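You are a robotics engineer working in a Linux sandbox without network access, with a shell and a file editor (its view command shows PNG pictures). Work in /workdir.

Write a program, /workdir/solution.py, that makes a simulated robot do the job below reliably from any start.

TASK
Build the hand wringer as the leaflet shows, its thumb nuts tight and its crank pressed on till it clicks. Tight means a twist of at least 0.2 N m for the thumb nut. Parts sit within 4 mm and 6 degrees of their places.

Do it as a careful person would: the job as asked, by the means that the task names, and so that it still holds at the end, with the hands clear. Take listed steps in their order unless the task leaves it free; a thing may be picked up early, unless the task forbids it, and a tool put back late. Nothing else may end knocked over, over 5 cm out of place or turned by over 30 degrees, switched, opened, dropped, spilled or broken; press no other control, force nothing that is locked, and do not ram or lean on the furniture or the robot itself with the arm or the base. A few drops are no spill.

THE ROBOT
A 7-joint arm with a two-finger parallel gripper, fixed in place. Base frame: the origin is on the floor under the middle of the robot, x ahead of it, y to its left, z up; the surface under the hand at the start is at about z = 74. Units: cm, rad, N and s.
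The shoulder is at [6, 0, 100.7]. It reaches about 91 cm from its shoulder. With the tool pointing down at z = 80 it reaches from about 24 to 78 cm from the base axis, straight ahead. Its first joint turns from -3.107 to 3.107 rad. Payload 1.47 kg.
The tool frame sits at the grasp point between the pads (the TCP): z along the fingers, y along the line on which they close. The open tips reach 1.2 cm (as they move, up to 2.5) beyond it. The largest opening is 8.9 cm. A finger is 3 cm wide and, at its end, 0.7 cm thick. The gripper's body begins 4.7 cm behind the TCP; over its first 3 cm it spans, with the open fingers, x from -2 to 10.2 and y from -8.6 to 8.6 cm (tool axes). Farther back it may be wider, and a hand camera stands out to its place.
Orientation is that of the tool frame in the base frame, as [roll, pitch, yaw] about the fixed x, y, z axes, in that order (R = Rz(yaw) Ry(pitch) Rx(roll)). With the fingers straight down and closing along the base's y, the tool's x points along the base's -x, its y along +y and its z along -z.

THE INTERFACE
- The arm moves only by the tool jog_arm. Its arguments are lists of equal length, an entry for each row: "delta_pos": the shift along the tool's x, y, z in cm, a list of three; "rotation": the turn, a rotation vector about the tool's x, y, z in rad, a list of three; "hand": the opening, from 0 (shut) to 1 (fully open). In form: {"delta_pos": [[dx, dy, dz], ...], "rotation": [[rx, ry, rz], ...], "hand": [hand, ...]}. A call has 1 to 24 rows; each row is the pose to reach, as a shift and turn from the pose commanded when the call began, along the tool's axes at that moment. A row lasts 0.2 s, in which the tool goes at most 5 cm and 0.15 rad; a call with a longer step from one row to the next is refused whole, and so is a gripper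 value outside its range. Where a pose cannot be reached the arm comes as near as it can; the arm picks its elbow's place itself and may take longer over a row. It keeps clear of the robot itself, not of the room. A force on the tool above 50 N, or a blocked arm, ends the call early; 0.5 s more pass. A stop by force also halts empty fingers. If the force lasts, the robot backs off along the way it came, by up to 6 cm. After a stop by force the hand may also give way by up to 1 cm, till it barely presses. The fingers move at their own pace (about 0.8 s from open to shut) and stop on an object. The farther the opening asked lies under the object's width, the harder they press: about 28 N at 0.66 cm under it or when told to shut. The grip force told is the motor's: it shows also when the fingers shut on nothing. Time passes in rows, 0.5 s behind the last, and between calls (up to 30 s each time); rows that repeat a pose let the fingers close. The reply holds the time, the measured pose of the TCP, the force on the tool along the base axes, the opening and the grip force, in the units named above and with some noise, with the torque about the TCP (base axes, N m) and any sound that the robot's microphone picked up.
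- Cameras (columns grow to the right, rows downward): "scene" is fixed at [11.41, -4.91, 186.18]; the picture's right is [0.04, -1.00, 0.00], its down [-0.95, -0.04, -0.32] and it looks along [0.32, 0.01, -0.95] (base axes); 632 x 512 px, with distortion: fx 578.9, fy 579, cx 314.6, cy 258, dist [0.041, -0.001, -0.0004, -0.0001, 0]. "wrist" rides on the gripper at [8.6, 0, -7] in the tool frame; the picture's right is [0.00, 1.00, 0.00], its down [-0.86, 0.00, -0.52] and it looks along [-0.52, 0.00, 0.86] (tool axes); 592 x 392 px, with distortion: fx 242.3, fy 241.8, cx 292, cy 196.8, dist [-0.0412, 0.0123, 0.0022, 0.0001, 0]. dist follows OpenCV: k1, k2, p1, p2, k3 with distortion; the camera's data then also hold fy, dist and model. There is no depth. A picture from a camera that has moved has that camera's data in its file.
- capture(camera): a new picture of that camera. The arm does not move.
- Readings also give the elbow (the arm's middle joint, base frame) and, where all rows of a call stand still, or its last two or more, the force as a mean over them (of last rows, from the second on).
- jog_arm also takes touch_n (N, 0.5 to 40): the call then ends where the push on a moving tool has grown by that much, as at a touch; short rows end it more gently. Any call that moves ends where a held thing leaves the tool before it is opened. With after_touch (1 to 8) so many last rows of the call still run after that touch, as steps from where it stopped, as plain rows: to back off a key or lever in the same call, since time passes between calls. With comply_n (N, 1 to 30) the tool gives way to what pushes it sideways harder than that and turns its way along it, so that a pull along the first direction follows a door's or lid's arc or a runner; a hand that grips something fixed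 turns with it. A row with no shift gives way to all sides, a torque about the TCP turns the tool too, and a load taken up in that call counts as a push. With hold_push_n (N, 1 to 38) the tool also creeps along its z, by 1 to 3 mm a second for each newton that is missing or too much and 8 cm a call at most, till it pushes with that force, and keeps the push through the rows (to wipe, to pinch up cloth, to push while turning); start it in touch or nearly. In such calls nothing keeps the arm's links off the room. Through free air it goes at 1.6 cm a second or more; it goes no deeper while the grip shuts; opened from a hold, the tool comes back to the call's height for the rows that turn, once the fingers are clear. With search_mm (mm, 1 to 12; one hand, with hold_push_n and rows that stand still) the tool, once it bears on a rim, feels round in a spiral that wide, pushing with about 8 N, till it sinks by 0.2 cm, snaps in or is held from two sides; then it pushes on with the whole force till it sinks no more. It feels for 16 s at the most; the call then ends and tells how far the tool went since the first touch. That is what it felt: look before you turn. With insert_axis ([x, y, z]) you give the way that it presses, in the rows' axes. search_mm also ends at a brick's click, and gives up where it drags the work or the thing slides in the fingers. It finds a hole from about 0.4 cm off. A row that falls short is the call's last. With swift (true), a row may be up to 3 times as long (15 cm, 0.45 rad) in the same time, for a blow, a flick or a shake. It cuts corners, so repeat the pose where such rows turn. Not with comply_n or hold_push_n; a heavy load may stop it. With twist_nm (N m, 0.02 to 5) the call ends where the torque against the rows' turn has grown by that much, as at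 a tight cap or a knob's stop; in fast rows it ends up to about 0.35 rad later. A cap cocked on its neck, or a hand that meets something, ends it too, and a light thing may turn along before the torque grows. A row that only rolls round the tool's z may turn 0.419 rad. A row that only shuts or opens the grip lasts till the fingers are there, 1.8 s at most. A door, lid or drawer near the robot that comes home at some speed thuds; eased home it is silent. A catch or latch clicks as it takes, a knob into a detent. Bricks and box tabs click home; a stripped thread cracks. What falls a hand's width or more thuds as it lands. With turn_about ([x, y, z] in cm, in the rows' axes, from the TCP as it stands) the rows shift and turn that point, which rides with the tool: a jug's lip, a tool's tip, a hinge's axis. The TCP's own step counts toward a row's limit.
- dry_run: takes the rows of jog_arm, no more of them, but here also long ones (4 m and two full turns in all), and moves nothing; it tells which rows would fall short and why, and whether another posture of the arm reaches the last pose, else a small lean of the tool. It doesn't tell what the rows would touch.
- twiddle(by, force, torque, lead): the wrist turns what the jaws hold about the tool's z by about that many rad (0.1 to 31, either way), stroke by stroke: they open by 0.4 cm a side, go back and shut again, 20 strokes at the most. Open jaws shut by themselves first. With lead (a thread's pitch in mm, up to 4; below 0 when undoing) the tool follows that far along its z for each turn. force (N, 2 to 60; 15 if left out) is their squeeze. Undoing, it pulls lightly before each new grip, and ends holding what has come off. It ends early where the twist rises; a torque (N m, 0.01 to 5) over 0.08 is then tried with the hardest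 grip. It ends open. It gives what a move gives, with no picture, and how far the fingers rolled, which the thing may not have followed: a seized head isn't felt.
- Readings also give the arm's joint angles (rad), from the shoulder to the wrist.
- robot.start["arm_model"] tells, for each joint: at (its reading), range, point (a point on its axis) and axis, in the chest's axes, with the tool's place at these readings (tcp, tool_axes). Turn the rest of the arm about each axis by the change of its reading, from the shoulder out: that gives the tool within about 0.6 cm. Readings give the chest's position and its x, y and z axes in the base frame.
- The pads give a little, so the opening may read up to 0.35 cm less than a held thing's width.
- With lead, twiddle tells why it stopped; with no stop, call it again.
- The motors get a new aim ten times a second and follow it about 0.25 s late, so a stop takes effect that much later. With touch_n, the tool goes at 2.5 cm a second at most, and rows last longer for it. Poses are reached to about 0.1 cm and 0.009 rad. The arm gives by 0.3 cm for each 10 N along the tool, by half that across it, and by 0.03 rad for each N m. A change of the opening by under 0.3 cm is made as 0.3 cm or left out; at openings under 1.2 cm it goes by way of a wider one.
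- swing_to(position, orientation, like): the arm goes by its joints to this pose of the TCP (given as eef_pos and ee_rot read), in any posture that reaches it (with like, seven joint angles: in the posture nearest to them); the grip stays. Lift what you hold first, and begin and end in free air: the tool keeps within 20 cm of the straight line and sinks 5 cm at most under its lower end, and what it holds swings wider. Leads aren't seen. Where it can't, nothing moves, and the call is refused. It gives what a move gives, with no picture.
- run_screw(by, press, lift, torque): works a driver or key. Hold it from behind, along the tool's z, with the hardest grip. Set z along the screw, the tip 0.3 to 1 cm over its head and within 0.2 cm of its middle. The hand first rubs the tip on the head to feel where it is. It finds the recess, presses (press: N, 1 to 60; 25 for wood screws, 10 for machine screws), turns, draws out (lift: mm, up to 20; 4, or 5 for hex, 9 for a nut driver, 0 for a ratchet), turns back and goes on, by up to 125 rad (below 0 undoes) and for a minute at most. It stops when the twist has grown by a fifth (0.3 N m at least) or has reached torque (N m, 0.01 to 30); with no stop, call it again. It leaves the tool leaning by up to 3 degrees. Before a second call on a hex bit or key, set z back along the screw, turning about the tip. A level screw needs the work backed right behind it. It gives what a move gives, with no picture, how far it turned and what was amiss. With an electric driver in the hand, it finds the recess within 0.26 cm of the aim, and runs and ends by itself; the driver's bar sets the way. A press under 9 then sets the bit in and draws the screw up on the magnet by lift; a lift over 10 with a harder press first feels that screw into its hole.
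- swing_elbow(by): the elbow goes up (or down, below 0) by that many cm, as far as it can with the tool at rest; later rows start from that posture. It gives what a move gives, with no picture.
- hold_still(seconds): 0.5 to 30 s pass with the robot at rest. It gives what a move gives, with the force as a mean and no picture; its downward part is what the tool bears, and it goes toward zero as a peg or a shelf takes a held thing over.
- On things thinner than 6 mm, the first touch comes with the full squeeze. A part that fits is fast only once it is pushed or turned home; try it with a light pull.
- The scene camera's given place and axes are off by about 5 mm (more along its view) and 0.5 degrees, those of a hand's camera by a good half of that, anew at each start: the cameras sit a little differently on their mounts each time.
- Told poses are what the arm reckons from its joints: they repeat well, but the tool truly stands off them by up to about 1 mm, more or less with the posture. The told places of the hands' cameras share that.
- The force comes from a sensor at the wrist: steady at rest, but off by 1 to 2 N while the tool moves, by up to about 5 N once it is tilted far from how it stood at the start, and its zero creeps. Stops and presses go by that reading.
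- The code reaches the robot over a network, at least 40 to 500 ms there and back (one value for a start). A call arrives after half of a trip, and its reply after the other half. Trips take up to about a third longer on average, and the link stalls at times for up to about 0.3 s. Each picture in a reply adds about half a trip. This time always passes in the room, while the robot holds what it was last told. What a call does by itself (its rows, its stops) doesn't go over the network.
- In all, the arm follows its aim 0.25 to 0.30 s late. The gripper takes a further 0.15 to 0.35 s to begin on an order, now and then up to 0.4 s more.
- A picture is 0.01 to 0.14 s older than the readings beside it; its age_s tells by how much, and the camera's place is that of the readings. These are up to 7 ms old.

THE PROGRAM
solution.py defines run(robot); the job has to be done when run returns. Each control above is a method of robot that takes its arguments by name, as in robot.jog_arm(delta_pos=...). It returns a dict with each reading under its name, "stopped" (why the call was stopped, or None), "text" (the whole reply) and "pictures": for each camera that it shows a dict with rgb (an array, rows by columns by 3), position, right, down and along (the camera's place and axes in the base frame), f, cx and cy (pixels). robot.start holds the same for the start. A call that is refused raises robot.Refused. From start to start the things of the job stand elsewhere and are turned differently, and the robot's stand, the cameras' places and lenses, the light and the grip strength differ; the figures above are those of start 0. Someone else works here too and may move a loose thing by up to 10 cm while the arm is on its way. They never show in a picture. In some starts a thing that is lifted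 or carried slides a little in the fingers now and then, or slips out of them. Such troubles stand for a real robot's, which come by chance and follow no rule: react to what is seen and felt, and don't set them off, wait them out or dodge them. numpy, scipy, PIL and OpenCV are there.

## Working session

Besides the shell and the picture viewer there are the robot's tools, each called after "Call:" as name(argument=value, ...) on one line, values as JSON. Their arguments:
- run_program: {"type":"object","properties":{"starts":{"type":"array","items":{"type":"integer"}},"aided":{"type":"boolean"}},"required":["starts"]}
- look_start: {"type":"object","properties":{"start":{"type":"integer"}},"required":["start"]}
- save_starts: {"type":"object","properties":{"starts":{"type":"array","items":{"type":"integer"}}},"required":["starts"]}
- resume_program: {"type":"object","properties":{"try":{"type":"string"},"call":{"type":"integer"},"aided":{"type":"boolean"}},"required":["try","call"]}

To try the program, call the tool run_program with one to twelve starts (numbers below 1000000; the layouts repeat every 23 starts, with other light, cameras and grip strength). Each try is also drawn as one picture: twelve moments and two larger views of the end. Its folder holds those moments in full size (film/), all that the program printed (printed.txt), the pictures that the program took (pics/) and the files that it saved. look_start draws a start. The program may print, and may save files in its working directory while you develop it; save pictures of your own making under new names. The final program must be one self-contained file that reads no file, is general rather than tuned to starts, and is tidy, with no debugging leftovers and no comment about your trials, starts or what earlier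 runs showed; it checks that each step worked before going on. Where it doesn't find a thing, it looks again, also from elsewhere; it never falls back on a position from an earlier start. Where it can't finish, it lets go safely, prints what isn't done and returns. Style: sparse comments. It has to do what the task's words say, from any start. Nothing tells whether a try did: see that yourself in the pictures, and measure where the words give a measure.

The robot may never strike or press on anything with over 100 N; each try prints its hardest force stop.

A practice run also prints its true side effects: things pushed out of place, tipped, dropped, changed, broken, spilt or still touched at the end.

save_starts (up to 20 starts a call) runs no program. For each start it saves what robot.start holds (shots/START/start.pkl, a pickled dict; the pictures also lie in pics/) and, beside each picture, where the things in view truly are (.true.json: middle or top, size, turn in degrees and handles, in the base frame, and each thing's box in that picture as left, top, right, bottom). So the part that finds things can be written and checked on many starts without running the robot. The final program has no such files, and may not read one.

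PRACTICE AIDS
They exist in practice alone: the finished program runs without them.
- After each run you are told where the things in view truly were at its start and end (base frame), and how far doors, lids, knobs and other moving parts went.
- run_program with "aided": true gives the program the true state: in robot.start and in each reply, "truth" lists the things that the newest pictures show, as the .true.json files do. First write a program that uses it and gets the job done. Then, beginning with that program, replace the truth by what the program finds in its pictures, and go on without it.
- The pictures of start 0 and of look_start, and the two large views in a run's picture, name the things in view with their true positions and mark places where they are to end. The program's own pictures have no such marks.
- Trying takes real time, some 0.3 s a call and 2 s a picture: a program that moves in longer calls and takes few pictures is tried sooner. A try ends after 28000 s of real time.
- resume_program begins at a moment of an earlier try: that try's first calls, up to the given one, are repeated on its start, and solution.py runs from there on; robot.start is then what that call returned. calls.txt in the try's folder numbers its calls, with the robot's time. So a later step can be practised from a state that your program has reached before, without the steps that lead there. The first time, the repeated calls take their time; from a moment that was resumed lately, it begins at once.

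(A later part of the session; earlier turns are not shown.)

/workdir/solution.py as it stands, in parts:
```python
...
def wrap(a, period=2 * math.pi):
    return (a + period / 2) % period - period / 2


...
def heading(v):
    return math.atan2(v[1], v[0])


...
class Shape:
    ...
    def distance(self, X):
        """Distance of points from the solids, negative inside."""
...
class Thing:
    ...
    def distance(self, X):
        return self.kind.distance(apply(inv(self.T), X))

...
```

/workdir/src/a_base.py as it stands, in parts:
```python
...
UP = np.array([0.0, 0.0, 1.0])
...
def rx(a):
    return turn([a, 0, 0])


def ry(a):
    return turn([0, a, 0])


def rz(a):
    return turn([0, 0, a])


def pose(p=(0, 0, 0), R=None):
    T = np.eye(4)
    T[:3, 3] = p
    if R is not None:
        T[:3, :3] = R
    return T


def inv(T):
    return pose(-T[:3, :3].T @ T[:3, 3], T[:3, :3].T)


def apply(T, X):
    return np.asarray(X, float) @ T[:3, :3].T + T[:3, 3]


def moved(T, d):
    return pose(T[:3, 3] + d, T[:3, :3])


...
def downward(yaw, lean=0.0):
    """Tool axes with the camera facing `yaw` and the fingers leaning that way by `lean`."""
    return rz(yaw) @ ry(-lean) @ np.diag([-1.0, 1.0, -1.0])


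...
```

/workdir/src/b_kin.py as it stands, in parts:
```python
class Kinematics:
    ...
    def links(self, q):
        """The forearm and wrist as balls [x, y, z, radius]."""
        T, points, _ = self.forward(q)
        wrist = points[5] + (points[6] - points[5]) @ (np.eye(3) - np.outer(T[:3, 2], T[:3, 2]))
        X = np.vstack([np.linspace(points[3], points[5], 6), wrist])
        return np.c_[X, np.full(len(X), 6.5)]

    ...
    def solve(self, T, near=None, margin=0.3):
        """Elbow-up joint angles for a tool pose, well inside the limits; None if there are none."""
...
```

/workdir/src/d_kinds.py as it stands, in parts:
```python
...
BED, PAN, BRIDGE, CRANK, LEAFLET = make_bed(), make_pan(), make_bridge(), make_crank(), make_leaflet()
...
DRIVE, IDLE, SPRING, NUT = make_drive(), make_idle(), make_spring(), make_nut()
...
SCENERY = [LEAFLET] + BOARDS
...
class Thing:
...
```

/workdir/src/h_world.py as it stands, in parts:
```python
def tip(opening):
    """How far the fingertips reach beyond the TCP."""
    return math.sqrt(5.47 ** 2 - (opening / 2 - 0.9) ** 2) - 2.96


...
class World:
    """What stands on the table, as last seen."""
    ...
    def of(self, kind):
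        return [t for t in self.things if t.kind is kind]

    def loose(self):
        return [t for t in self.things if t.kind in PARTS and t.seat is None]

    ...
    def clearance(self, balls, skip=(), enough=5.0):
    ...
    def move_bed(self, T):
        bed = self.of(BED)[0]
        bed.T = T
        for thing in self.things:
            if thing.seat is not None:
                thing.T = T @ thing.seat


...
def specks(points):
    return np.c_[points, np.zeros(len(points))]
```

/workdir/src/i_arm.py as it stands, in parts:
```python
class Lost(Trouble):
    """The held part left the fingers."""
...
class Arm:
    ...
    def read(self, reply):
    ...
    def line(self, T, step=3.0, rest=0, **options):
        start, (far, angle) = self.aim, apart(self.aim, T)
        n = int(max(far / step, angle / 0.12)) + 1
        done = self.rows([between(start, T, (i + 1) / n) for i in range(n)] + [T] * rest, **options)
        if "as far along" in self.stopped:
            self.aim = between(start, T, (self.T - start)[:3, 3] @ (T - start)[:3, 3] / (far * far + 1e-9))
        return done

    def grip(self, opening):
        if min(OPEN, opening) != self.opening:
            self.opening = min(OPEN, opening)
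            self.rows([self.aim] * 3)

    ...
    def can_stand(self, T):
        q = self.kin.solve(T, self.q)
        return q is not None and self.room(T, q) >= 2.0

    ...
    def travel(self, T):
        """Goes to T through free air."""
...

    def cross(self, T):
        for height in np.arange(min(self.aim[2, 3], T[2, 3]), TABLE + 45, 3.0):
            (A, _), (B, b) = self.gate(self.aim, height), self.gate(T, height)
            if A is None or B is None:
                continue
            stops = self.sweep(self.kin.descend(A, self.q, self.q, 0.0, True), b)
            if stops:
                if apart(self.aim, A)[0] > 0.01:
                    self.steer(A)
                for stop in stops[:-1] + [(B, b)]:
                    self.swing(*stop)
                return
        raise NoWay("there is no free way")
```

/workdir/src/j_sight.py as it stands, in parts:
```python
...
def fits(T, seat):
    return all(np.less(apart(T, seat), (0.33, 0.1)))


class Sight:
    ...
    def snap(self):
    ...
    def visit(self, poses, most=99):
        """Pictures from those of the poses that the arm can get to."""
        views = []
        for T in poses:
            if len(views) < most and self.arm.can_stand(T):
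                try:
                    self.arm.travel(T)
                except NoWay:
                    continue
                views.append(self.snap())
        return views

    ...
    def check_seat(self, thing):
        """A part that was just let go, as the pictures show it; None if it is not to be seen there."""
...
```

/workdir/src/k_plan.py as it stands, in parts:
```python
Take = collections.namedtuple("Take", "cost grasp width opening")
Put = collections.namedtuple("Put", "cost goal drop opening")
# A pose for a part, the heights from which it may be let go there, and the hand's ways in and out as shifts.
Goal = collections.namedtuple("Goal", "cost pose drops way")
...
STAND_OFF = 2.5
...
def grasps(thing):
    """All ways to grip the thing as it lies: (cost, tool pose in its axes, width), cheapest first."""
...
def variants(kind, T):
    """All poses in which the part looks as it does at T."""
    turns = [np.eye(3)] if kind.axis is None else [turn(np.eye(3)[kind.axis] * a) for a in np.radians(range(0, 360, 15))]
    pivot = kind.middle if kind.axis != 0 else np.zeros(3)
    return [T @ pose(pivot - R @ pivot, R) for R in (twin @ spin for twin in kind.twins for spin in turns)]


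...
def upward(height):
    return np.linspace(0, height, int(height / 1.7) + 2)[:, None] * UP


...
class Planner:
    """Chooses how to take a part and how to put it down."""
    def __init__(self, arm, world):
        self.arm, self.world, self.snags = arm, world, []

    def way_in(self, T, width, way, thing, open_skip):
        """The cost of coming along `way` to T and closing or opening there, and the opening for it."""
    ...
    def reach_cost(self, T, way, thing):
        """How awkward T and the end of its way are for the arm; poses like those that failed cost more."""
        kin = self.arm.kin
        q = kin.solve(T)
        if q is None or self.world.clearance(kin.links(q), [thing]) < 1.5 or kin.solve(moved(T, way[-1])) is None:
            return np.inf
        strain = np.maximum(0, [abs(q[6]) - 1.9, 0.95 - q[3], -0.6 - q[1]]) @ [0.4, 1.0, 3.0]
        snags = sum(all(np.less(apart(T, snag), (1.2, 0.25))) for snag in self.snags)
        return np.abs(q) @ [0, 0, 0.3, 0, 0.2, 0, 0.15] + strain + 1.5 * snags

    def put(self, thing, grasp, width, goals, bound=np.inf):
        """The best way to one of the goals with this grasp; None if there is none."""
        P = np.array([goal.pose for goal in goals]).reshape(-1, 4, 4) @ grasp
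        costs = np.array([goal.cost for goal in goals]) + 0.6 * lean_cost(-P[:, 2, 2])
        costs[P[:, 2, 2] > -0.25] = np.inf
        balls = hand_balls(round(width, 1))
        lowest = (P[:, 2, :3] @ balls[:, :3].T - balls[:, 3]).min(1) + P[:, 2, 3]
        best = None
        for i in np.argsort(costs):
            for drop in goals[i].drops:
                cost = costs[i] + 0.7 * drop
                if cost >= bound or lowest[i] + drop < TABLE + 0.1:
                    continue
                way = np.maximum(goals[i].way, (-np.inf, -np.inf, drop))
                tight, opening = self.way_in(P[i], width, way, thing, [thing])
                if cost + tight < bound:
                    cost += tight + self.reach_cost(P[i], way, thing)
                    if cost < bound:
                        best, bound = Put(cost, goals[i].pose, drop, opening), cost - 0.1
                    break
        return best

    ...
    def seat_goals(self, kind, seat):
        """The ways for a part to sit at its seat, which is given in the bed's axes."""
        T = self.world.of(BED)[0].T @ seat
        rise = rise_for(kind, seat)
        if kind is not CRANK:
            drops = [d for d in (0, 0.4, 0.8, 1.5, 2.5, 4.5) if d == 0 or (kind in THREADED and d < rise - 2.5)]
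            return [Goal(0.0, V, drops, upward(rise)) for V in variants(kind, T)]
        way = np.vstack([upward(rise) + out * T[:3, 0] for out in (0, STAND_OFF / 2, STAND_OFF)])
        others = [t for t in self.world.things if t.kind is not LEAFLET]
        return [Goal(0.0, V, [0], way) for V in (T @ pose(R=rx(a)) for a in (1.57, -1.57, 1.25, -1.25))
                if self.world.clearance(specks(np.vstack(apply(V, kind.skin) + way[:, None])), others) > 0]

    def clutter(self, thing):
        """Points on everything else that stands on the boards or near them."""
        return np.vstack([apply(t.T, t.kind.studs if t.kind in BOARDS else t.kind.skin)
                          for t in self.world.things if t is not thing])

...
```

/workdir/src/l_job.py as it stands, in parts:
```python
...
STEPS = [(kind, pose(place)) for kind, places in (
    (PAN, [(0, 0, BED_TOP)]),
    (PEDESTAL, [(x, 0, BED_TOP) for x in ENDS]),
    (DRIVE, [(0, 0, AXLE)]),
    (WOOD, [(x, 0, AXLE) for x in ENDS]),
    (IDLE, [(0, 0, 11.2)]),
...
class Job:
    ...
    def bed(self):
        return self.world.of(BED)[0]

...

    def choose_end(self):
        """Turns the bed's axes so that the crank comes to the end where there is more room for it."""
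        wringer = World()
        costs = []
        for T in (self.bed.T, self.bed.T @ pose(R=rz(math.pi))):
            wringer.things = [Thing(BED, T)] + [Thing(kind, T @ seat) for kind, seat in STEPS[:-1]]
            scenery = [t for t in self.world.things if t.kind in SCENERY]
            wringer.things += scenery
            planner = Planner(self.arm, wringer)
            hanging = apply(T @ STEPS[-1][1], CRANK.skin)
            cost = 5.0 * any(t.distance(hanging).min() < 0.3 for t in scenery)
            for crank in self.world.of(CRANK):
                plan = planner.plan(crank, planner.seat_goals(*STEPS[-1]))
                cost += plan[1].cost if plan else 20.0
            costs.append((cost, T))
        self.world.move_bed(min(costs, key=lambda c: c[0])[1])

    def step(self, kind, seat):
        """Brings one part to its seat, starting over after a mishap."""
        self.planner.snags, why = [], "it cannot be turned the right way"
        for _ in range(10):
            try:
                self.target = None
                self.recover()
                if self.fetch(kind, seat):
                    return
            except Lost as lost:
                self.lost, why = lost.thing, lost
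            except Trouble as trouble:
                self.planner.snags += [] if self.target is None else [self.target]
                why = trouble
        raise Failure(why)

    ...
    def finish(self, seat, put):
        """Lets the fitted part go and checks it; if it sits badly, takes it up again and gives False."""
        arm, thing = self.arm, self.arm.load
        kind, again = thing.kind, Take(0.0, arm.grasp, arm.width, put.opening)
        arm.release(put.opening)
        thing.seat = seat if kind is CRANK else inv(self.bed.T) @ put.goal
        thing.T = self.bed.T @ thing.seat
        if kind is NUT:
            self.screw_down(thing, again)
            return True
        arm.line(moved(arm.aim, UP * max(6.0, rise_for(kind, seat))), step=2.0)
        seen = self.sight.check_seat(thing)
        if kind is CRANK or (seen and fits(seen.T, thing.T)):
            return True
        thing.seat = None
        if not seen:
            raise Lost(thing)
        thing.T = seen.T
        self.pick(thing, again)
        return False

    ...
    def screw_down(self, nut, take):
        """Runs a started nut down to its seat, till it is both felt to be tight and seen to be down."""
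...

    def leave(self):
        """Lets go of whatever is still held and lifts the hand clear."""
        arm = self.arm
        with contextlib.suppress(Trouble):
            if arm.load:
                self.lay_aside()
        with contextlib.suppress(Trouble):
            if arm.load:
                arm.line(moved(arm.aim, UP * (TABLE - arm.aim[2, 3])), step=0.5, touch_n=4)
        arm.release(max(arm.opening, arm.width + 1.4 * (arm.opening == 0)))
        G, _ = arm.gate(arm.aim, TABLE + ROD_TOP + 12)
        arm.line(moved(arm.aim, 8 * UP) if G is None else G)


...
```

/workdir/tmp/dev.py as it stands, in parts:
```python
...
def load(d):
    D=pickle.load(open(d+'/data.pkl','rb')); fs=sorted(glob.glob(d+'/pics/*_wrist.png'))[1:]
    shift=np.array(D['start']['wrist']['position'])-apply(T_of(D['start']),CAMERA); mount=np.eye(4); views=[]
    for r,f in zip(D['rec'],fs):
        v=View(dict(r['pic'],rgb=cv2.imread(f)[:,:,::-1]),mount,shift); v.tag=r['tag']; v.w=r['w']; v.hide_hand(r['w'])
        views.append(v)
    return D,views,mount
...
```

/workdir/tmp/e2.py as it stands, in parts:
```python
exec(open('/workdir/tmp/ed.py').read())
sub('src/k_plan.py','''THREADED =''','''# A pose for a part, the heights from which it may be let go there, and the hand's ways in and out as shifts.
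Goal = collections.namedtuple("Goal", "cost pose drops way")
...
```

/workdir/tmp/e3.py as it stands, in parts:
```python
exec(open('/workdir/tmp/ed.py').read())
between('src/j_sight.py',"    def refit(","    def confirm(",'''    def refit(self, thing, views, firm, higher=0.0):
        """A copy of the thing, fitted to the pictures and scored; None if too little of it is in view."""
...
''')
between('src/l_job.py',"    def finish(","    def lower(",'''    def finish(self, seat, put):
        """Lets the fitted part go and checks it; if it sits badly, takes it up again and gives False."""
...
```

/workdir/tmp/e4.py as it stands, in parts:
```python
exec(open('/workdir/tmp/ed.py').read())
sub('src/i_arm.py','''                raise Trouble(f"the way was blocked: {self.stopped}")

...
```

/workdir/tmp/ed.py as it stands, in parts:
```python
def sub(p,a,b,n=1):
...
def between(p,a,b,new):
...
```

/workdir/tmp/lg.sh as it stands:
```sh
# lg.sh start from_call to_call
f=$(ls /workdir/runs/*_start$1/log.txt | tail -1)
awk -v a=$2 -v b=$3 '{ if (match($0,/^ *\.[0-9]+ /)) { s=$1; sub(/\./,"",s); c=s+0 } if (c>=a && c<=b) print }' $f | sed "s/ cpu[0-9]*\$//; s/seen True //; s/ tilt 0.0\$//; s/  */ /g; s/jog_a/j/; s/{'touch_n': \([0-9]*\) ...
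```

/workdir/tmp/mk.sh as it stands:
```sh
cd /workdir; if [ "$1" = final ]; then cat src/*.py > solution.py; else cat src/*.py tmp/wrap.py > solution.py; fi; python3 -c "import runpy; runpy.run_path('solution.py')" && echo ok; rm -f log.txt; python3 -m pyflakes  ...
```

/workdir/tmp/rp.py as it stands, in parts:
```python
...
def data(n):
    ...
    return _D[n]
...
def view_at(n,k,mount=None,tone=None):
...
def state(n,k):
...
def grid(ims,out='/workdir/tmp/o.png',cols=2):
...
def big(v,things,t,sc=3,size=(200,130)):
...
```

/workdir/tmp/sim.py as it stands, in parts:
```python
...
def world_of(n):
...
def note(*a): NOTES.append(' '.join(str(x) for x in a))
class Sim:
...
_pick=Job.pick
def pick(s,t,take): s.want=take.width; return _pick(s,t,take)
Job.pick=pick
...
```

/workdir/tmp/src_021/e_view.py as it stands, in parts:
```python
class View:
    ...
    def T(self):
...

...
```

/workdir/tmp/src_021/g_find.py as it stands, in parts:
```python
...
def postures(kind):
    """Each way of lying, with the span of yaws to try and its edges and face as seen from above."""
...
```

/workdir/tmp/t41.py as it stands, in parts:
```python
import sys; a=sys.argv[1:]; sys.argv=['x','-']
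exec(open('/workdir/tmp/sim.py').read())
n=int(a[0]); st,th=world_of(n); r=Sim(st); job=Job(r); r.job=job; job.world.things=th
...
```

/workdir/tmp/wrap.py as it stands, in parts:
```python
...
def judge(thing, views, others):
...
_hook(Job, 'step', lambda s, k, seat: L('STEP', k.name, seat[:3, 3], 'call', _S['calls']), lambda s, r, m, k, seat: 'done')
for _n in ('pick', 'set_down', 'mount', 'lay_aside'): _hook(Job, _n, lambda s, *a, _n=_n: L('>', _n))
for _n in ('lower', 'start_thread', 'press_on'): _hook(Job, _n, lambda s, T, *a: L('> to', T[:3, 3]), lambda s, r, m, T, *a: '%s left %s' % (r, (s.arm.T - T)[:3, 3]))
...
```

```bash
cd /workdir && cat > tmp/t42.py <<'EOF'
__name__='x'
exec(open('/workdir/tmp/rp.py').read())
for n in ('018_start233','018_start240','021_start255','021_start258'):
    D=data(n); j=state(n,0); B=inv(j.bed.T)
    for s in D['snaps'][-3:]:
      print(n,s['n'],s['by'],[t['name'][:7] for t in s['truth']])
      for t in s['truth']:
        if 'crank' in t['name']: print('   ',apply(B,t['centre']),t)
EOF
python3 tmp/t42.py | cut -c1-330; bash tmp/lg.sh 258 570 700 | tail -32; grep -h -i crank shots/0/pics/*.true.json | head -3; python3 -c "
import json,glob
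for f in glob.glob('/workdir/shots/0/**/*.true.json',recursive=True):
    d=json.load(open(f)); d=d if isinstance(d,list) else d.get('things',d)
    print(f,[t['name'] for t in d])
" | cut -c1-600
```

```text
018_start233 138 visit ['wringer', 'drip pa', 'pedesta', 'wooden ', 'pressur', 'pedesta', 'wooden ', 'pressur', 'drive r', 'idle ro', 'wringer', 'pressur', 'pressur', 'pressur', 'pressur', 'thumb n']
018_start233 139 line_up ['wringer', 'drip pa', 'pedesta', 'pressur', 'pedesta', 'wooden ', 'pressur', 'drive r', 'idle ro', 'wringer', 'pressur', 'pressur', 'pressur', 'pressur', 'thumb n', 'thumb n']
018_start233 140 mount ['wringer', 'drip pa', 'pedesta', 'pressur', 'pedesta', 'wooden ', 'pressur', 'drive r', 'idle ro', 'wringer', 'pressur', 'pressur', 'pressur', 'pressur', 'thumb n', 'thumb n']
018_start240 142 visit ['wringer', 'drip pa', 'pedesta', 'wooden ', 'pressur', 'pedesta', 'wooden ', 'pressur', 'drive r', 'idle ro', 'wringer', 'pressur', 'pressur', 'pressur', 'pressur', 'thumb n']
018_start240 143 line_up ['wringer', 'drip pa', 'pedesta', 'wooden ', 'pressur', 'pedesta', 'wooden ', 'pressur', 'drive r', 'idle ro', 'wringer', 'pressur', 'pressur', 'pressur', 'pressur', 'thumb n']
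018_start240 144 mount ['wringer', 'drip pa', 'pedesta', 'wooden ', 'pressur', 'pedesta', 'wooden ', 'pressur', 'drive r', 'idle ro', 'wringer', 'pressur', 'pressur', 'pressur', 'pressur', 'thumb n']
021_start255 142 <lambda> ['wringer', 'drip pa', 'pedesta', 'wooden ', 'pressur', 'pedesta', 'wooden ', 'pressur', 'drive r', 'idle ro', 'wringer', 'pressur', 'pressur', 'pressur', 'pressur', 'thumb n']
021_start255 143 visit ['wringer', 'drip pa', 'pedesta', 'wooden ', 'pressur', 'pedesta', 'wooden ', 'pressur', 'drive r', 'idle ro', 'wringer', 'pressur', 'pressur', 'pressur', 'pressur', 'thumb n']
021_start255 144 visit ['wringer', 'drip pa', 'pedesta', 'wooden ', 'pressur', 'pedesta', 'wooden ', 'pressur', 'drive r', 'idle ro', 'wringer', 'pressur', 'pressur', 'pressur', 'pressur', 'thumb n']
021_start258 141 <lambda> ['wringer', 'drip pa', 'pedesta', 'wooden ', 'pressur', 'pedesta', 'wooden ', 'pressur', 'drive r', 'idle ro', 'wringer', 'pressur', 'pressur', 'pressur', 'pressur', 'thumb n']
021_start258 142 visit ['wringer', 'drip pa', 'pedesta', 'wooden ', 'pressur', 'pedesta', 'wooden ', 'pressur', 'drive r', 'idle ro', 'wringer', 'pressur', 'pressur', 'pressur', 'pressur', 'thumb n']
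021_start258 143 visit ['wringer', 'drip pa', 'pedesta', 'wooden ', 'pressur', 'pedesta', 'wooden ', 'pressur', 'drive r', 'idle ro', 'wringer', 'pressur', 'pressur', 'pressur', 'pressur', 'thumb n']
/workdir/shots/0/pics/000_wrist.true.json ['wringer bed', 'drip pan', 'pedestal block', 'wooden block', 'pressure block', 'pedestal block', 'wooden block', 'pressure block', 'drive roller', 'idle roller', 'wringer bridge', 'pressure spring', 'pressure spring', 'pressure spring', 'pressure spring', 'thumb nut']
/workdir/shots/0/pics/000_scene.true.json ['wringer bed', 'drip pan', 'pedestal block', 'wooden block', 'pressure block', 'pedestal block', 'wooden block', 'pressure block', 'drive roller', 'idle roller', 'wringer bridge', 'pressure spring', 'pressure spring', 'pressure spring', 'pressure spring', 'thumb nut']
```

View /workdir/runs/021_start258/film.png

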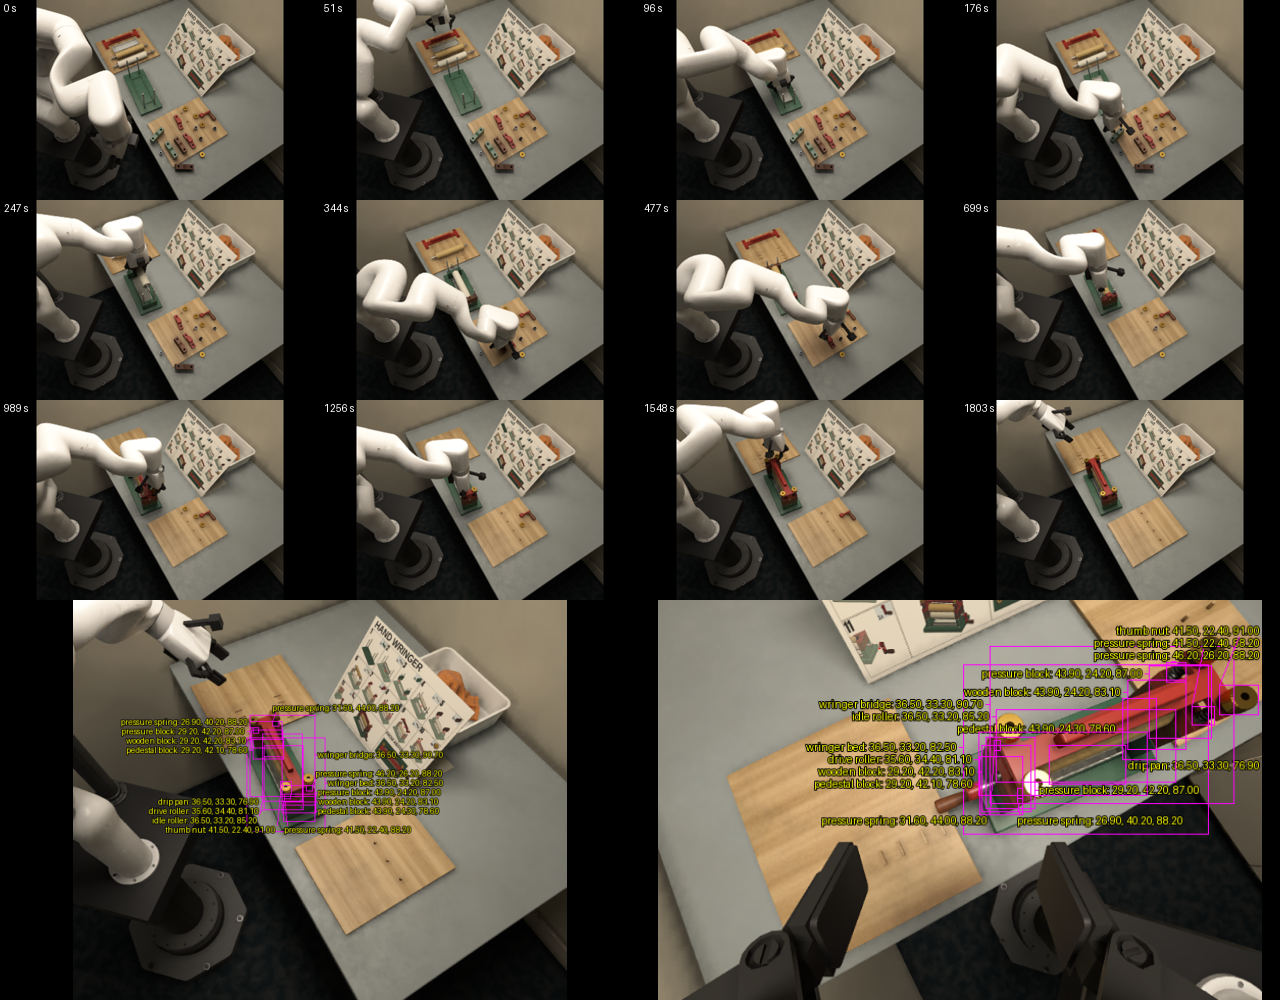

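```bash
cd /workdir && cat > tmp/t42.py <<'EOF'
__name__='x'
exec(open('/workdir/tmp/rp.py').read())
ims=[]
for n in ('018_start233','018_start240','021_start255','021_start258'):
    D=data(n); j=state(n,0); c=j.world.of(CRANK)[0]; others=[t for t in j.world.things if t is not c]
    ks=[s['n'] for s in D['snaps'][-3:] if not any(t[4] for t in s['things']) and s['by'] in('mount','<lambda>','visit') and [t for t in s['things'] if t[0]=='crank'][0][3] is not None]
    views=[view_at(n,k) for k in ks]; res=[]
    for a in range(-100,101,2):
        g=Thing(CRANK,j.bed.T@STEPS[-1][1]@pose(R=rx(math.radians(a))))
        if judge(g,views,others): res.append((round(float(g.score),2),a))
    print(n,ks,sorted(res)[::-1][:5])
    g=Thing(CRANK,j.bed.T@STEPS[-1][1])
    for v in (views*3)[:3]: ims.append(big(v,others+[g],g,3,(140,100)))
grid(ims,cols=3)
EOF
python3 tmp/t42.py | cut -c1-330
```

```text
018_start233 [140] [(0.24, -6), (0.23, -8), (0.2, 0), (0.2, -4), (0.2, -12)]
018_start240 [144] [(0.34, -6), (0.29, -4), (0.26, -8), (0.25, 2), (0.24, 0)]
021_start255 [142, 143, 144] [(0.23, -18), (0.21, -20), (0.19, -16), (0.16, -10), (0.16, -14)]
021_start258 [141, 142, 143] [(0.26, -6), (0.22, -4), (0.18, 2), (0.18, -8), (0.17, 4)]
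```

View /workdir/tmp/o.png

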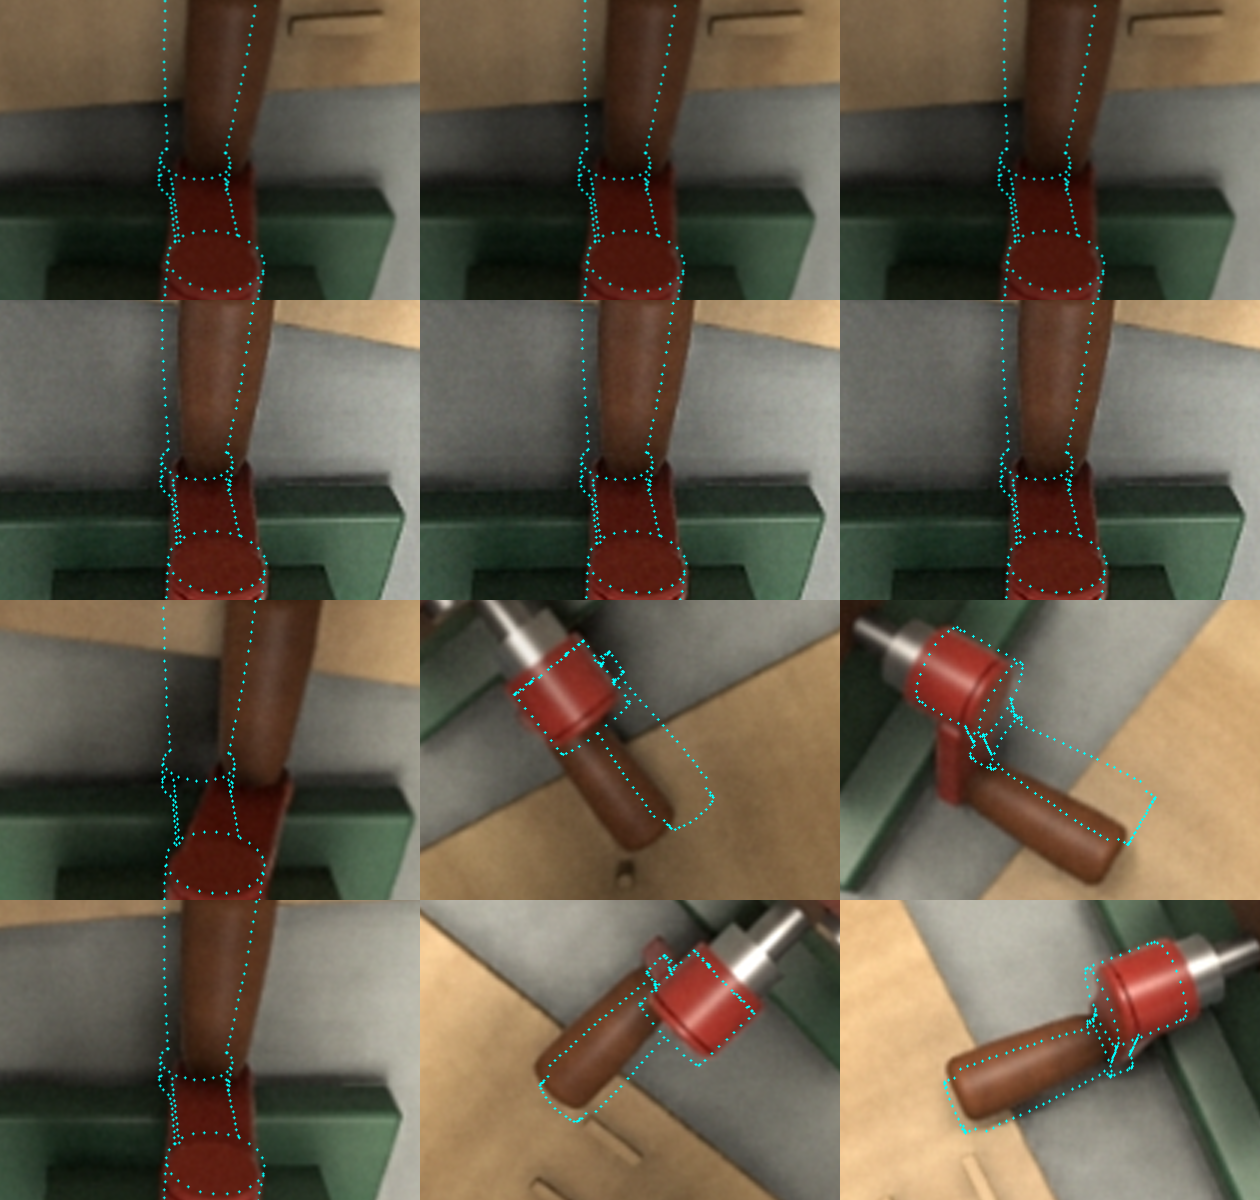

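```bash
cd /workdir && cat > tmp/e5.py <<'EOF'
exec(open('/workdir/tmp/ed.py').read())
sub('src/k_plan.py','"cost goal drop opening")','"cost goal drop opening away")')
sub('src/k_plan.py',"""# A pose for a part, the heights from which it may be let go there, and the hand's ways in and out as shifts.""",
"""# A pose for a part, the heights from which it may be let go, and the hand's way in and out as shifts from there.""")
sub('src/k_plan.py',"self.arm, self.world, self.snags = arm, world, []\n","""self.arm, self.world, self.snags, self.postures = arm, world, [], {}

    def posture(self, T):
        key = np.rint(T[:3] * [20, 20, 20, 0.7]).astype(int).tobytes()
        if key not in self.postures:
            self.postures[key] = self.arm.kin.solve(T)
        return self.postures[key]
""")
between('src/k_plan.py',"        kin = self.arm.kin\n","        strain",'''        q = self.posture(T)
        if q is None or any(self.posture(moved(T, shift)) is None for shift in way[[way[:, 2].argmax(), -1]]):
            return np.inf
        if self.world.clearance(self.arm.kin.links(q), [thing], 1.5) < 1.5:
            return np.inf
''')
sub('src/k_plan.py',"Put(cost, goals[i].pose, drop, opening), cost - 0.1","Put(cost, goals[i].pose, drop, opening, way[-1]), cost - 0.1")
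between('src/k_plan.py',"        way = np.vstack([upward(rise) + out","    def clutter(",'''        way_in = np.vstack([upward(rise) + STAND_OFF * T[:3, 0], STAND_OFF / 2 * T[:3, 0]])
        others, goals = [t for t in self.world.things if t.kind is not LEAFLET], []
        for angle, side in itertools.product((1.57, 1.25, 1.9, 0.95, 2.2), (1, -1)):
            V = T @ pose(R=rx(side * angle))
            if self.world.clearance(specks(np.vstack(apply(V, kind.skin) + way_in[:, None])), others) > 0:
                way_out = upward(rise)[:, 2:] * side * V[:3, 1]
                goals.append(Goal(float(angle > 1.6), V, [0], np.vstack([way_out[:1], way_in, way_out])))
        return [g for g in goals if self.world.clearance(specks(apply(g.pose, kind.skin)), self.world.loose()) > -1]

''')
sub('src/k_plan.py',"""        others, goals = [t for t in self.world.things if t.kind is not LEAFLET], []""","""        others, goals = [t for t in self.world.things if t.kind not in SCENERY and t.kind.name != "crank"], []""")
EOF
echo skip; cat > tmp/e5.py <<'EOF'
exec(open('/workdir/tmp/ed.py').read())
sub('src/k_plan.py','"cost goal drop opening")','"cost goal drop opening away")')
sub('src/k_plan.py',"""# A pose for a part, the heights from which it may be let go there, and the hand's ways in and out as shifts.""",
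"""# A pose for a part, the heights from which it may be let go, and the hand's way in and out as shifts from there.""")
sub('src/k_plan.py',"self.arm, self.world, self.snags = arm, world, []\n","""self.arm, self.world, self.snags, self.postures = arm, world, [], {}

    def posture(self, T):
        key = np.rint(T[:3] * [20, 20, 20, 0.7]).astype(int).tobytes()
        if key not in self.postures:
            self.postures[key] = self.arm.kin.solve(T)
        return self.postures[key]
""")
between('src/k_plan.py',"        kin = self.arm.kin\n","        strain",'''        q = self.posture(T)
        if q is None or any(self.posture(moved(T, shift)) is None for shift in way[[way[:, 2].argmax(), -1]]):
            return np.inf
        if self.world.clearance(self.arm.kin.links(q), [thing], 1.5) < 1.5:
            return np.inf
''')
sub('src/k_plan.py',"Put(cost, goals[i].pose, drop, opening), cost - 0.1","Put(cost, goals[i].pose, drop, opening, way[-1]), cost - 0.1")
between('src/k_plan.py',"        way = np.vstack([upward(rise) + out","    def clutter(",'''        way_in = np.vstack([STAND_OFF / 2 * T[:3, 0], upward(rise) + STAND_OFF * T[:3, 0]])
        others, goals = [t for t in self.world.things if t.kind in (CRANK, DRIVE)], []
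        for angle, side in itertools.product((1.57, 1.25, 1.9, 0.95, 2.2), (1, -1)):
            V = T @ pose(R=rx(side * angle))
            if self.world.clearance(specks(np.vstack(apply(V, kind.skin) + way_in[:, None])), others) > 0:
                way_out = upward(rise)[:, 2:] * side * V[:3, 1]
                goals.append(Goal(float(angle > 1.6), V, [0], np.vstack([way_out[:1], way_in, way_out])))
        return goals

    def handle_grip(self, crank):
        """The best tool pose for closing on the handle of the hanging crank; None if there is none."""
        options, way = [], upward(8)
        for yaw, lean, tilt in itertools.product((0, math.pi), (0, -0.2, -0.4, 0.15), (0, 0.35, -0.35)):
            R = rx(tilt) @ ry(-lean) @ downward(yaw)
            T = crank.T @ pose(np.array([4.9, 0, -4.6]) + R[:, 2] * (0.6 - tip(2.0)), R)
            tight = max(self.way_in(T, width, way, crank, [])[0] for width in (2.1, 6.6))
            options.append((tight + self.reach_cost(T, way, crank) + abs(tilt) + 0.5 * abs(lean), T))
        cost, T = min(options, key=lambda option: option[0])
        return T if cost < np.inf else None

''')
between('src/l_job.py',"    def choose_end(","    def step(",'''    def choose_end(self):
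        """Turns the bed's axes so that the crank comes to the end where there is more room for it."""
        crank = Thing(CRANK, pose(R=CRANK.rests[0]))
        options = []
        for T in (self.bed.T, self.bed.T @ pose(R=rz(math.pi))):
            wringer = World()
            wringer.things = [Thing(BED, T)] + [Thing(kind, T @ seat) for kind, seat in STEPS[:-1]]
            wringer.things += [t for t in self.world.things if t.kind in SCENERY]
            planner, hanging = Planner(self.arm, wringer), Thing(CRANK, T @ STEPS[-1][1])
            goals = planner.seat_goals(*STEPS[-1])
            puts = [(cost, planner.put(crank, grasp, width, goals)) for cost, grasp, width in grasps(crank)]
            cost = min((cost + put.cost for cost, put in puts if put), default=20.0)
            options.append((cost + 3.0 * (planner.handle_grip(hanging) is None), T))
        self.world.move_bed(min(options, key=lambda option: option[0])[1])

''')
between('src/l_job.py',"        if kind is NUT:\n            self.screw_down","        thing.seat = None\n        if not seen",'''        if kind is NUT:
            self.screw_down(thing, again)
            return True
        arm.line(moved(arm.aim, put.away + UP * max(0.0, 6 - put.away[2]) * (kind is not CRANK)), step=2.0)
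        if kind is CRANK:
            self.hang(thing)
            return True
        seen = self.sight.check_seat(thing)
        if seen and fits(seen.T, thing.T):
            return True
''')
sub('src/l_job.py',"    def leave(",'''    def hang(self, crank):
        """Closes the fingers on the crank's handle, which shows that it is on and makes it hang straight."""
        arm, T = self.arm, self.planner.handle_grip(crank)
        if T is None:
            return
        with contextlib.suppress(NoWay):
            arm.grip(7.3)
            arm.travel(moved(T, 8 * UP))
            if arm.line(T, step=0.5, touch_n=4):
                arm.grip(1.7)
                felt = arm.width > 1.8
                arm.grip(3.2)
            arm.line(moved(T, 8 * UP), step=1.0)

    def leave(''')
EOF
python3 tmp/e5.py; sed -n '/def hang/,/def leave/p' src/l_job.py; grep -h -A1 "STEP drive\|STEP crank" runs/021_start25[58]/log.txt runs/018_start2{33,40}/log.txt | head -0; for f in runs/021_start25[58] runs/018_start2{33,40}; do awk '/^STEP/{s=$2} /^ *plan/ && (s=="drive"||s=="crank"){print s,$0} /press_on|snap.*jog|click/{print}' $f/log.txt | cut -c1-170; done; grep -h "snap " runs/*/log.txt | grep jog | cut -c1-170
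```

```text
skip
    def hang(self, crank):
        """Closes the fingers on the crank's handle, which shows that it is on and makes it hang straight."""
        arm, T = self.arm, self.planner.handle_grip(crank)
        if T is None:
            return
        with contextlib.suppress(NoWay):
            arm.grip(7.3)
            arm.travel(moved(T, 8 * UP))
            if arm.line(T, step=0.5, touch_n=4):
                arm.grip(1.7)
                felt = arm.width > 1.8
                arm.grip(3.2)
            arm.line(moved(T, 8 * UP), step=1.0)

    def leave(self):
drive  plan 0.4+0.2 w4.0/5.4/5.4 l-0/0 p[ 0.  0. -1.] drop 0.0 cpu0
crank  plan 1.6+0.3 w6.7/8.1/8.1 l12/12 p[ 2.1 -0.5 -2.3] drop 0.0 cpu0
  press_on True left [-0.26  0.02 -0.07] cpu0
drive  plan 0.4+0.2 w4.0/5.4/5.4 l-0/-0 p[ 0. -0. -1.] drop 0.0 cpu0
crank  plan NONE cpu0
crank  plan 2.6+0.5 w6.7/8.1/8.1 l-30/-30 p[ 2.1 -0.1 -2.3] drop 0.4 cpu0
crank  plan 1.1+0.3 w6.7/8.1/8.1 l12/12 p[ 2.1 -0.5 -2.3] drop 0.0 cpu0
  press_on True left [ 0.1  -0.32  0.06] cpu0
drive  plan 0.5+0.2 w4.0/5.4/5.4 l0/-0 p[ 0.  0. -1.] drop 0.0 cpu0
crank  plan 1.5+0.2 w6.7/8.1/8.1 l12/12 p[ 2.1 -0.5 -2.3] drop 0.0 cpu0
  press_on True left [-0.08  0.03  0.02] cpu0
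drive  plan 0.5+0.2 w4.0/5.4/5.4 l-0/0 p[ 0. -0. -1.] drop 0.0 cpu0
crank  plan 1.8+0.3 w6.7/8.1/8.1 l12/12 p[ 2.1 -0.5 -2.3] drop 0.0 cpu0
  press_on True left [ 0.01 -0.07  0.02] cpu0
   .574 jog_a 4 [-0.2   0.    0.04]  t1620 [47.63, 25.71, 82.51] F [-0.58, 2.71, -0.52] [0.07, -0.01, -0.14] w 6.79 snap 
   .603 jog_a 4 [-0.2   0.    0.04]  t1760 [13.56, 39.8, 82.51] F [-4.34, 1.95, 0.13] [0.0, -0.08, -0.18] w 6.8 snap 
   .583 jog_a 4 [-0.2   0.    0.04]  t1630 [54.19, 32.57, 82.41] F [1.06, -4.62, -4.84] [-0.03, -0.01, 0.01] w 6.79 snap 
   .553 jog_a 4 [-0.2   0.    0.04]  t1785 [23.97, 45.1, 82.56] F [-5.51, -1.06, 0.66] [0.17, 0.02, 0.08] w 6.8 snap 
```

```bash
cd /workdir && cat > tmp/e6.py <<'EOF'
exec(open('/workdir/tmp/ed.py').read())
between('src/l_job.py',"    def hang(","    def leave(",'''    def hang(self, crank):
        """Closes the fingers on the crank's handle, which shows that it is on and makes it hang straight."""
        arm, T = self.arm, self.planner.handle_grip(crank)
        arm.grip(7.3)
        if T is None or not self.sight.visit([moved(T, 8 * UP)]):
            return
        if arm.line(T, step=0.5, touch_n=4):
            arm.grip(0)
        felt = arm.width > 1.0
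        arm.grip(max(3.5, arm.opening))
        arm.line(moved(T, 8 * UP), step=1.0)
        if not felt:
            raise Lost(crank)

''')
sub('src/l_job.py','''        arm.grip(7.3)
        if T is None or not self.sight.visit([moved(T, 8 * UP)]):
            return
''','''        arm.grip(7.3)
        if T is None or not arm.get_to(moved(T, 8 * UP)):
            return
''')
sub('src/i_arm.py',"    def cross(",'''    def get_to(self, T):
        try:
            self.travel(T)
        except NoWay:
            return False
        return True

    def cross(''')
between('src/j_sight.py',"            if len(views) < most and","        return views",'''            if len(views) < most and self.arm.can_stand(T) and self.arm.get_to(T):
                views.append(self.snap())
''')
sub('src/l_job.py','''        arm.line(moved(arm.aim, put.away + UP * max(0.0, 6 - put.away[2]) * (kind is not CRANK)), step=2.0)
''','''        arm.line(moved(arm.aim, put.away), step=2.0)
''')
sub('src/k_plan.py',"return [Goal(0.0, V, drops, upward(rise)) for V in variants(kind, T)]","return [Goal(0.0, V, drops, upward(max(6.0, rise))) for V in variants(kind, T)]")
sub('tmp/wrap.py',"'lay_aside')","'lay_aside', 'hang')")
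sub('tmp/sim.py',"def pick(s,t,take)","""_hang=Job.hang
def hang(s,c):
    s.want=2.0
    if s.planner.handle_grip(c) is None: note('NO HANDLE GRIP')
    _hang(s,c)
Job.hang=hang
def pick(s,t,take)""")
EOF
python3 tmp/e6.py; bash tmp/mk.sh; cat > tmp/t40.py <<'EOF'
import sys; sys.argv=['x','-']
exec(open('/workdir/tmp/sim.py').read())
for n in (113,109,253,254,257,259,260,261,262,264,265,268):
    st,th=world_of(n); r=Sim(st); job=Job(r); r.job=job; job.world.things=th
    out=[]; t0=time.time()
    for T in (job.bed.T, job.bed.T @ pose(R=rz(math.pi))):
        w=World(); sc=[t for t in th if t.kind in SCENERY]; w.things=[Thing(BED, T)] + [Thing(kind, T @ seat) for kind, seat in STEPS[:-1]]+sc
        P=Planner(job.arm,w); c=Thing(CRANK, pose(R=CRANK.rests[0])); goals=P.seat_goals(*STEPS[-1])
        res=[]
        for cost,g,wd in grasps(c):
            put=P.put(c,g,wd,goals) if goals else None
            if put: res.append((round(float(cost+put.cost),1),round(math.degrees(math.asin(g[0,2]))),int(np.sign(g[0,0])),round(math.degrees(math.acos(put.goal[2,2])))))
        seat=T@STEPS[-1][1]; rel=seat[:3,3]-job.arm.kin.shoulder
        out.append('r%.0f dir%.0f leaf%.1f %s %s'%(np.linalg.norm(rel[:2]),math.degrees(wrap(heading(T[:3,0])-heading(rel))),min([t.distance(seat[None,:3,3])[0] for t in sc if t.kind is LEAFLET]+[99]),P.handle_grip(Thing(CRANK,seat)) is not None,sorted(res)[:2]+[len(res)]))
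    print(n,n%23,' | '.join(out),'%.0fs'%(time.time()-t0))
EOF
export OMP_NUM_THREADS=1 OPENBLAS_NUM_THREADS=1; timeout 560 python3 tmp/t40.py 2>&1 | head -30; ls tmp/*res* 2>/dev/null; tail -20 runs/022_start257/solution.py
```

```text
ok
113 21 r65 dir-3 leaf10.9 True [0] | r35 dir175 leaf39.4 True [(1.7, 0, -1, 54), (1.8, -12, -1, 54), 14] 4s
109 17 r64 dir4 leaf18.6 True [(2.1, 0, 1, 54), (2.3, 0, -1, 54), 3] | r34 dir-172 leaf46.6 True [(1.6, 0, -1, 55), (1.7, -12, 1, 72), 14] 4s
253 0 r53 dir-32 leaf12.0 True [(1.1, -12, 1, 90), (2.0, -12, 1, 90), 6] | r32 dir118 leaf31.4 True [(1.4, -12, 1, 90), (2.2, -12, 1, 90), 8] 2s
254 1 r41 dir-97 leaf34.4 True [(1.3, -12, 1, 90), (1.6, 0, -1, 54), 16] | r54 dir49 leaf28.2 True [(1.2, -12, 1, 90), (1.7, 0, 1, 54), 16] 3s
257 4 r35 dir156 leaf38.5 True [(1.7, -12, 1, 90), (1.7, 0, -1, 54), 12] | r64 dir-13 leaf10.1 False [0] 3s
259 6 r67 dir-6 leaf10.0 False [0] | r37 dir169 leaf37.8 True [(1.7, 0, -1, 54), (1.8, -12, -1, 54), 14] 3s
260 7 r61 dir54 leaf25.9 True [(1.2, -12, 1, 90), (1.7, 0, 1, 55), 14] | r50 dir-96 leaf30.2 True [(1.3, -12, 1, 90), (1.7, -12, -1, 54), 12] 3s
261 8 r58 dir6 leaf9.1 False [(2.3, -12, -1, 55), (2.3, 0, -1, 55), 5] | r28 dir-167 leaf35.6 True [(1.6, 0, -1, 54), (1.7, -12, 1, 71), 14] 4s
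262 9 r57 dir-29 leaf9.1 False [(5.7, -30, -1, 126), 1] | r34 dir126 leaf35.3 True [(1.4, -12, 1, 90), (2.2, -12, 1, 90), 8] 2s
264 11 r51 dir-8 leaf14.2 True [(1.1, -12, 1, 90), (1.6, 0, 1, 54), 12] | r22 dir161 leaf43.2 True [(2.9, -12, 1, 126), (3.7, -12, 1, 126), 4] 4s
265 12 r73 dir-5 leaf10.2 False [0] | r42 dir172 leaf38.7 True [(1.7, 0, -1, 54), (1.8, -12, -1, 54), 14] 3s
268 15 r57 dir1 leaf7.2 False [0] | r26 dir-179 leaf35.2 True [(1.6, 0, -1, 55), (1.8, -12, -1, 55), 12] 3s
import numpy as np
from scipy.spatial.transform import Rotation
np.set_printoptions(precision=2,suppress=True,linewidth=200)
def run(robot):
    r=robot.start
    def R(r): return Rotation.from_euler('xyz',r['ee_rot']).as_matrix()
    R0=R(r); print(r['eef_pos'],r['grip_width'])
    def go(d,n,**k):
        nonlocal r
        v=R(r).T@np.array(d)
        try:
            r=robot.jog_arm(delta_pos=[(v*(i+1)/n).tolist() for i in range(n)],rotation=[[0,0,0]]*n,hand=[0]*n,**k)
        except robot.Refused as e: print('refused',e); return
        print(k,np.array(r['eef_pos']),'rot',np.degrees(Rotation.from_matrix(R0.T@R(r)).as_rotvec()),'F',r['ft_force'],r['moment'],r['stopped'])
    go((0,0,-1.2),6,comply_n=2,touch_n=9)
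    go((0,0,-1.0),6,comply_n=2)
    go((0,0,-1.0),6,comply_n=2)
    go((0,0,-1.0),6,comply_n=2)
    print([t for t in robot.capture(camera='wrist')['truth'] if 'pressure b' in t['name']])
```

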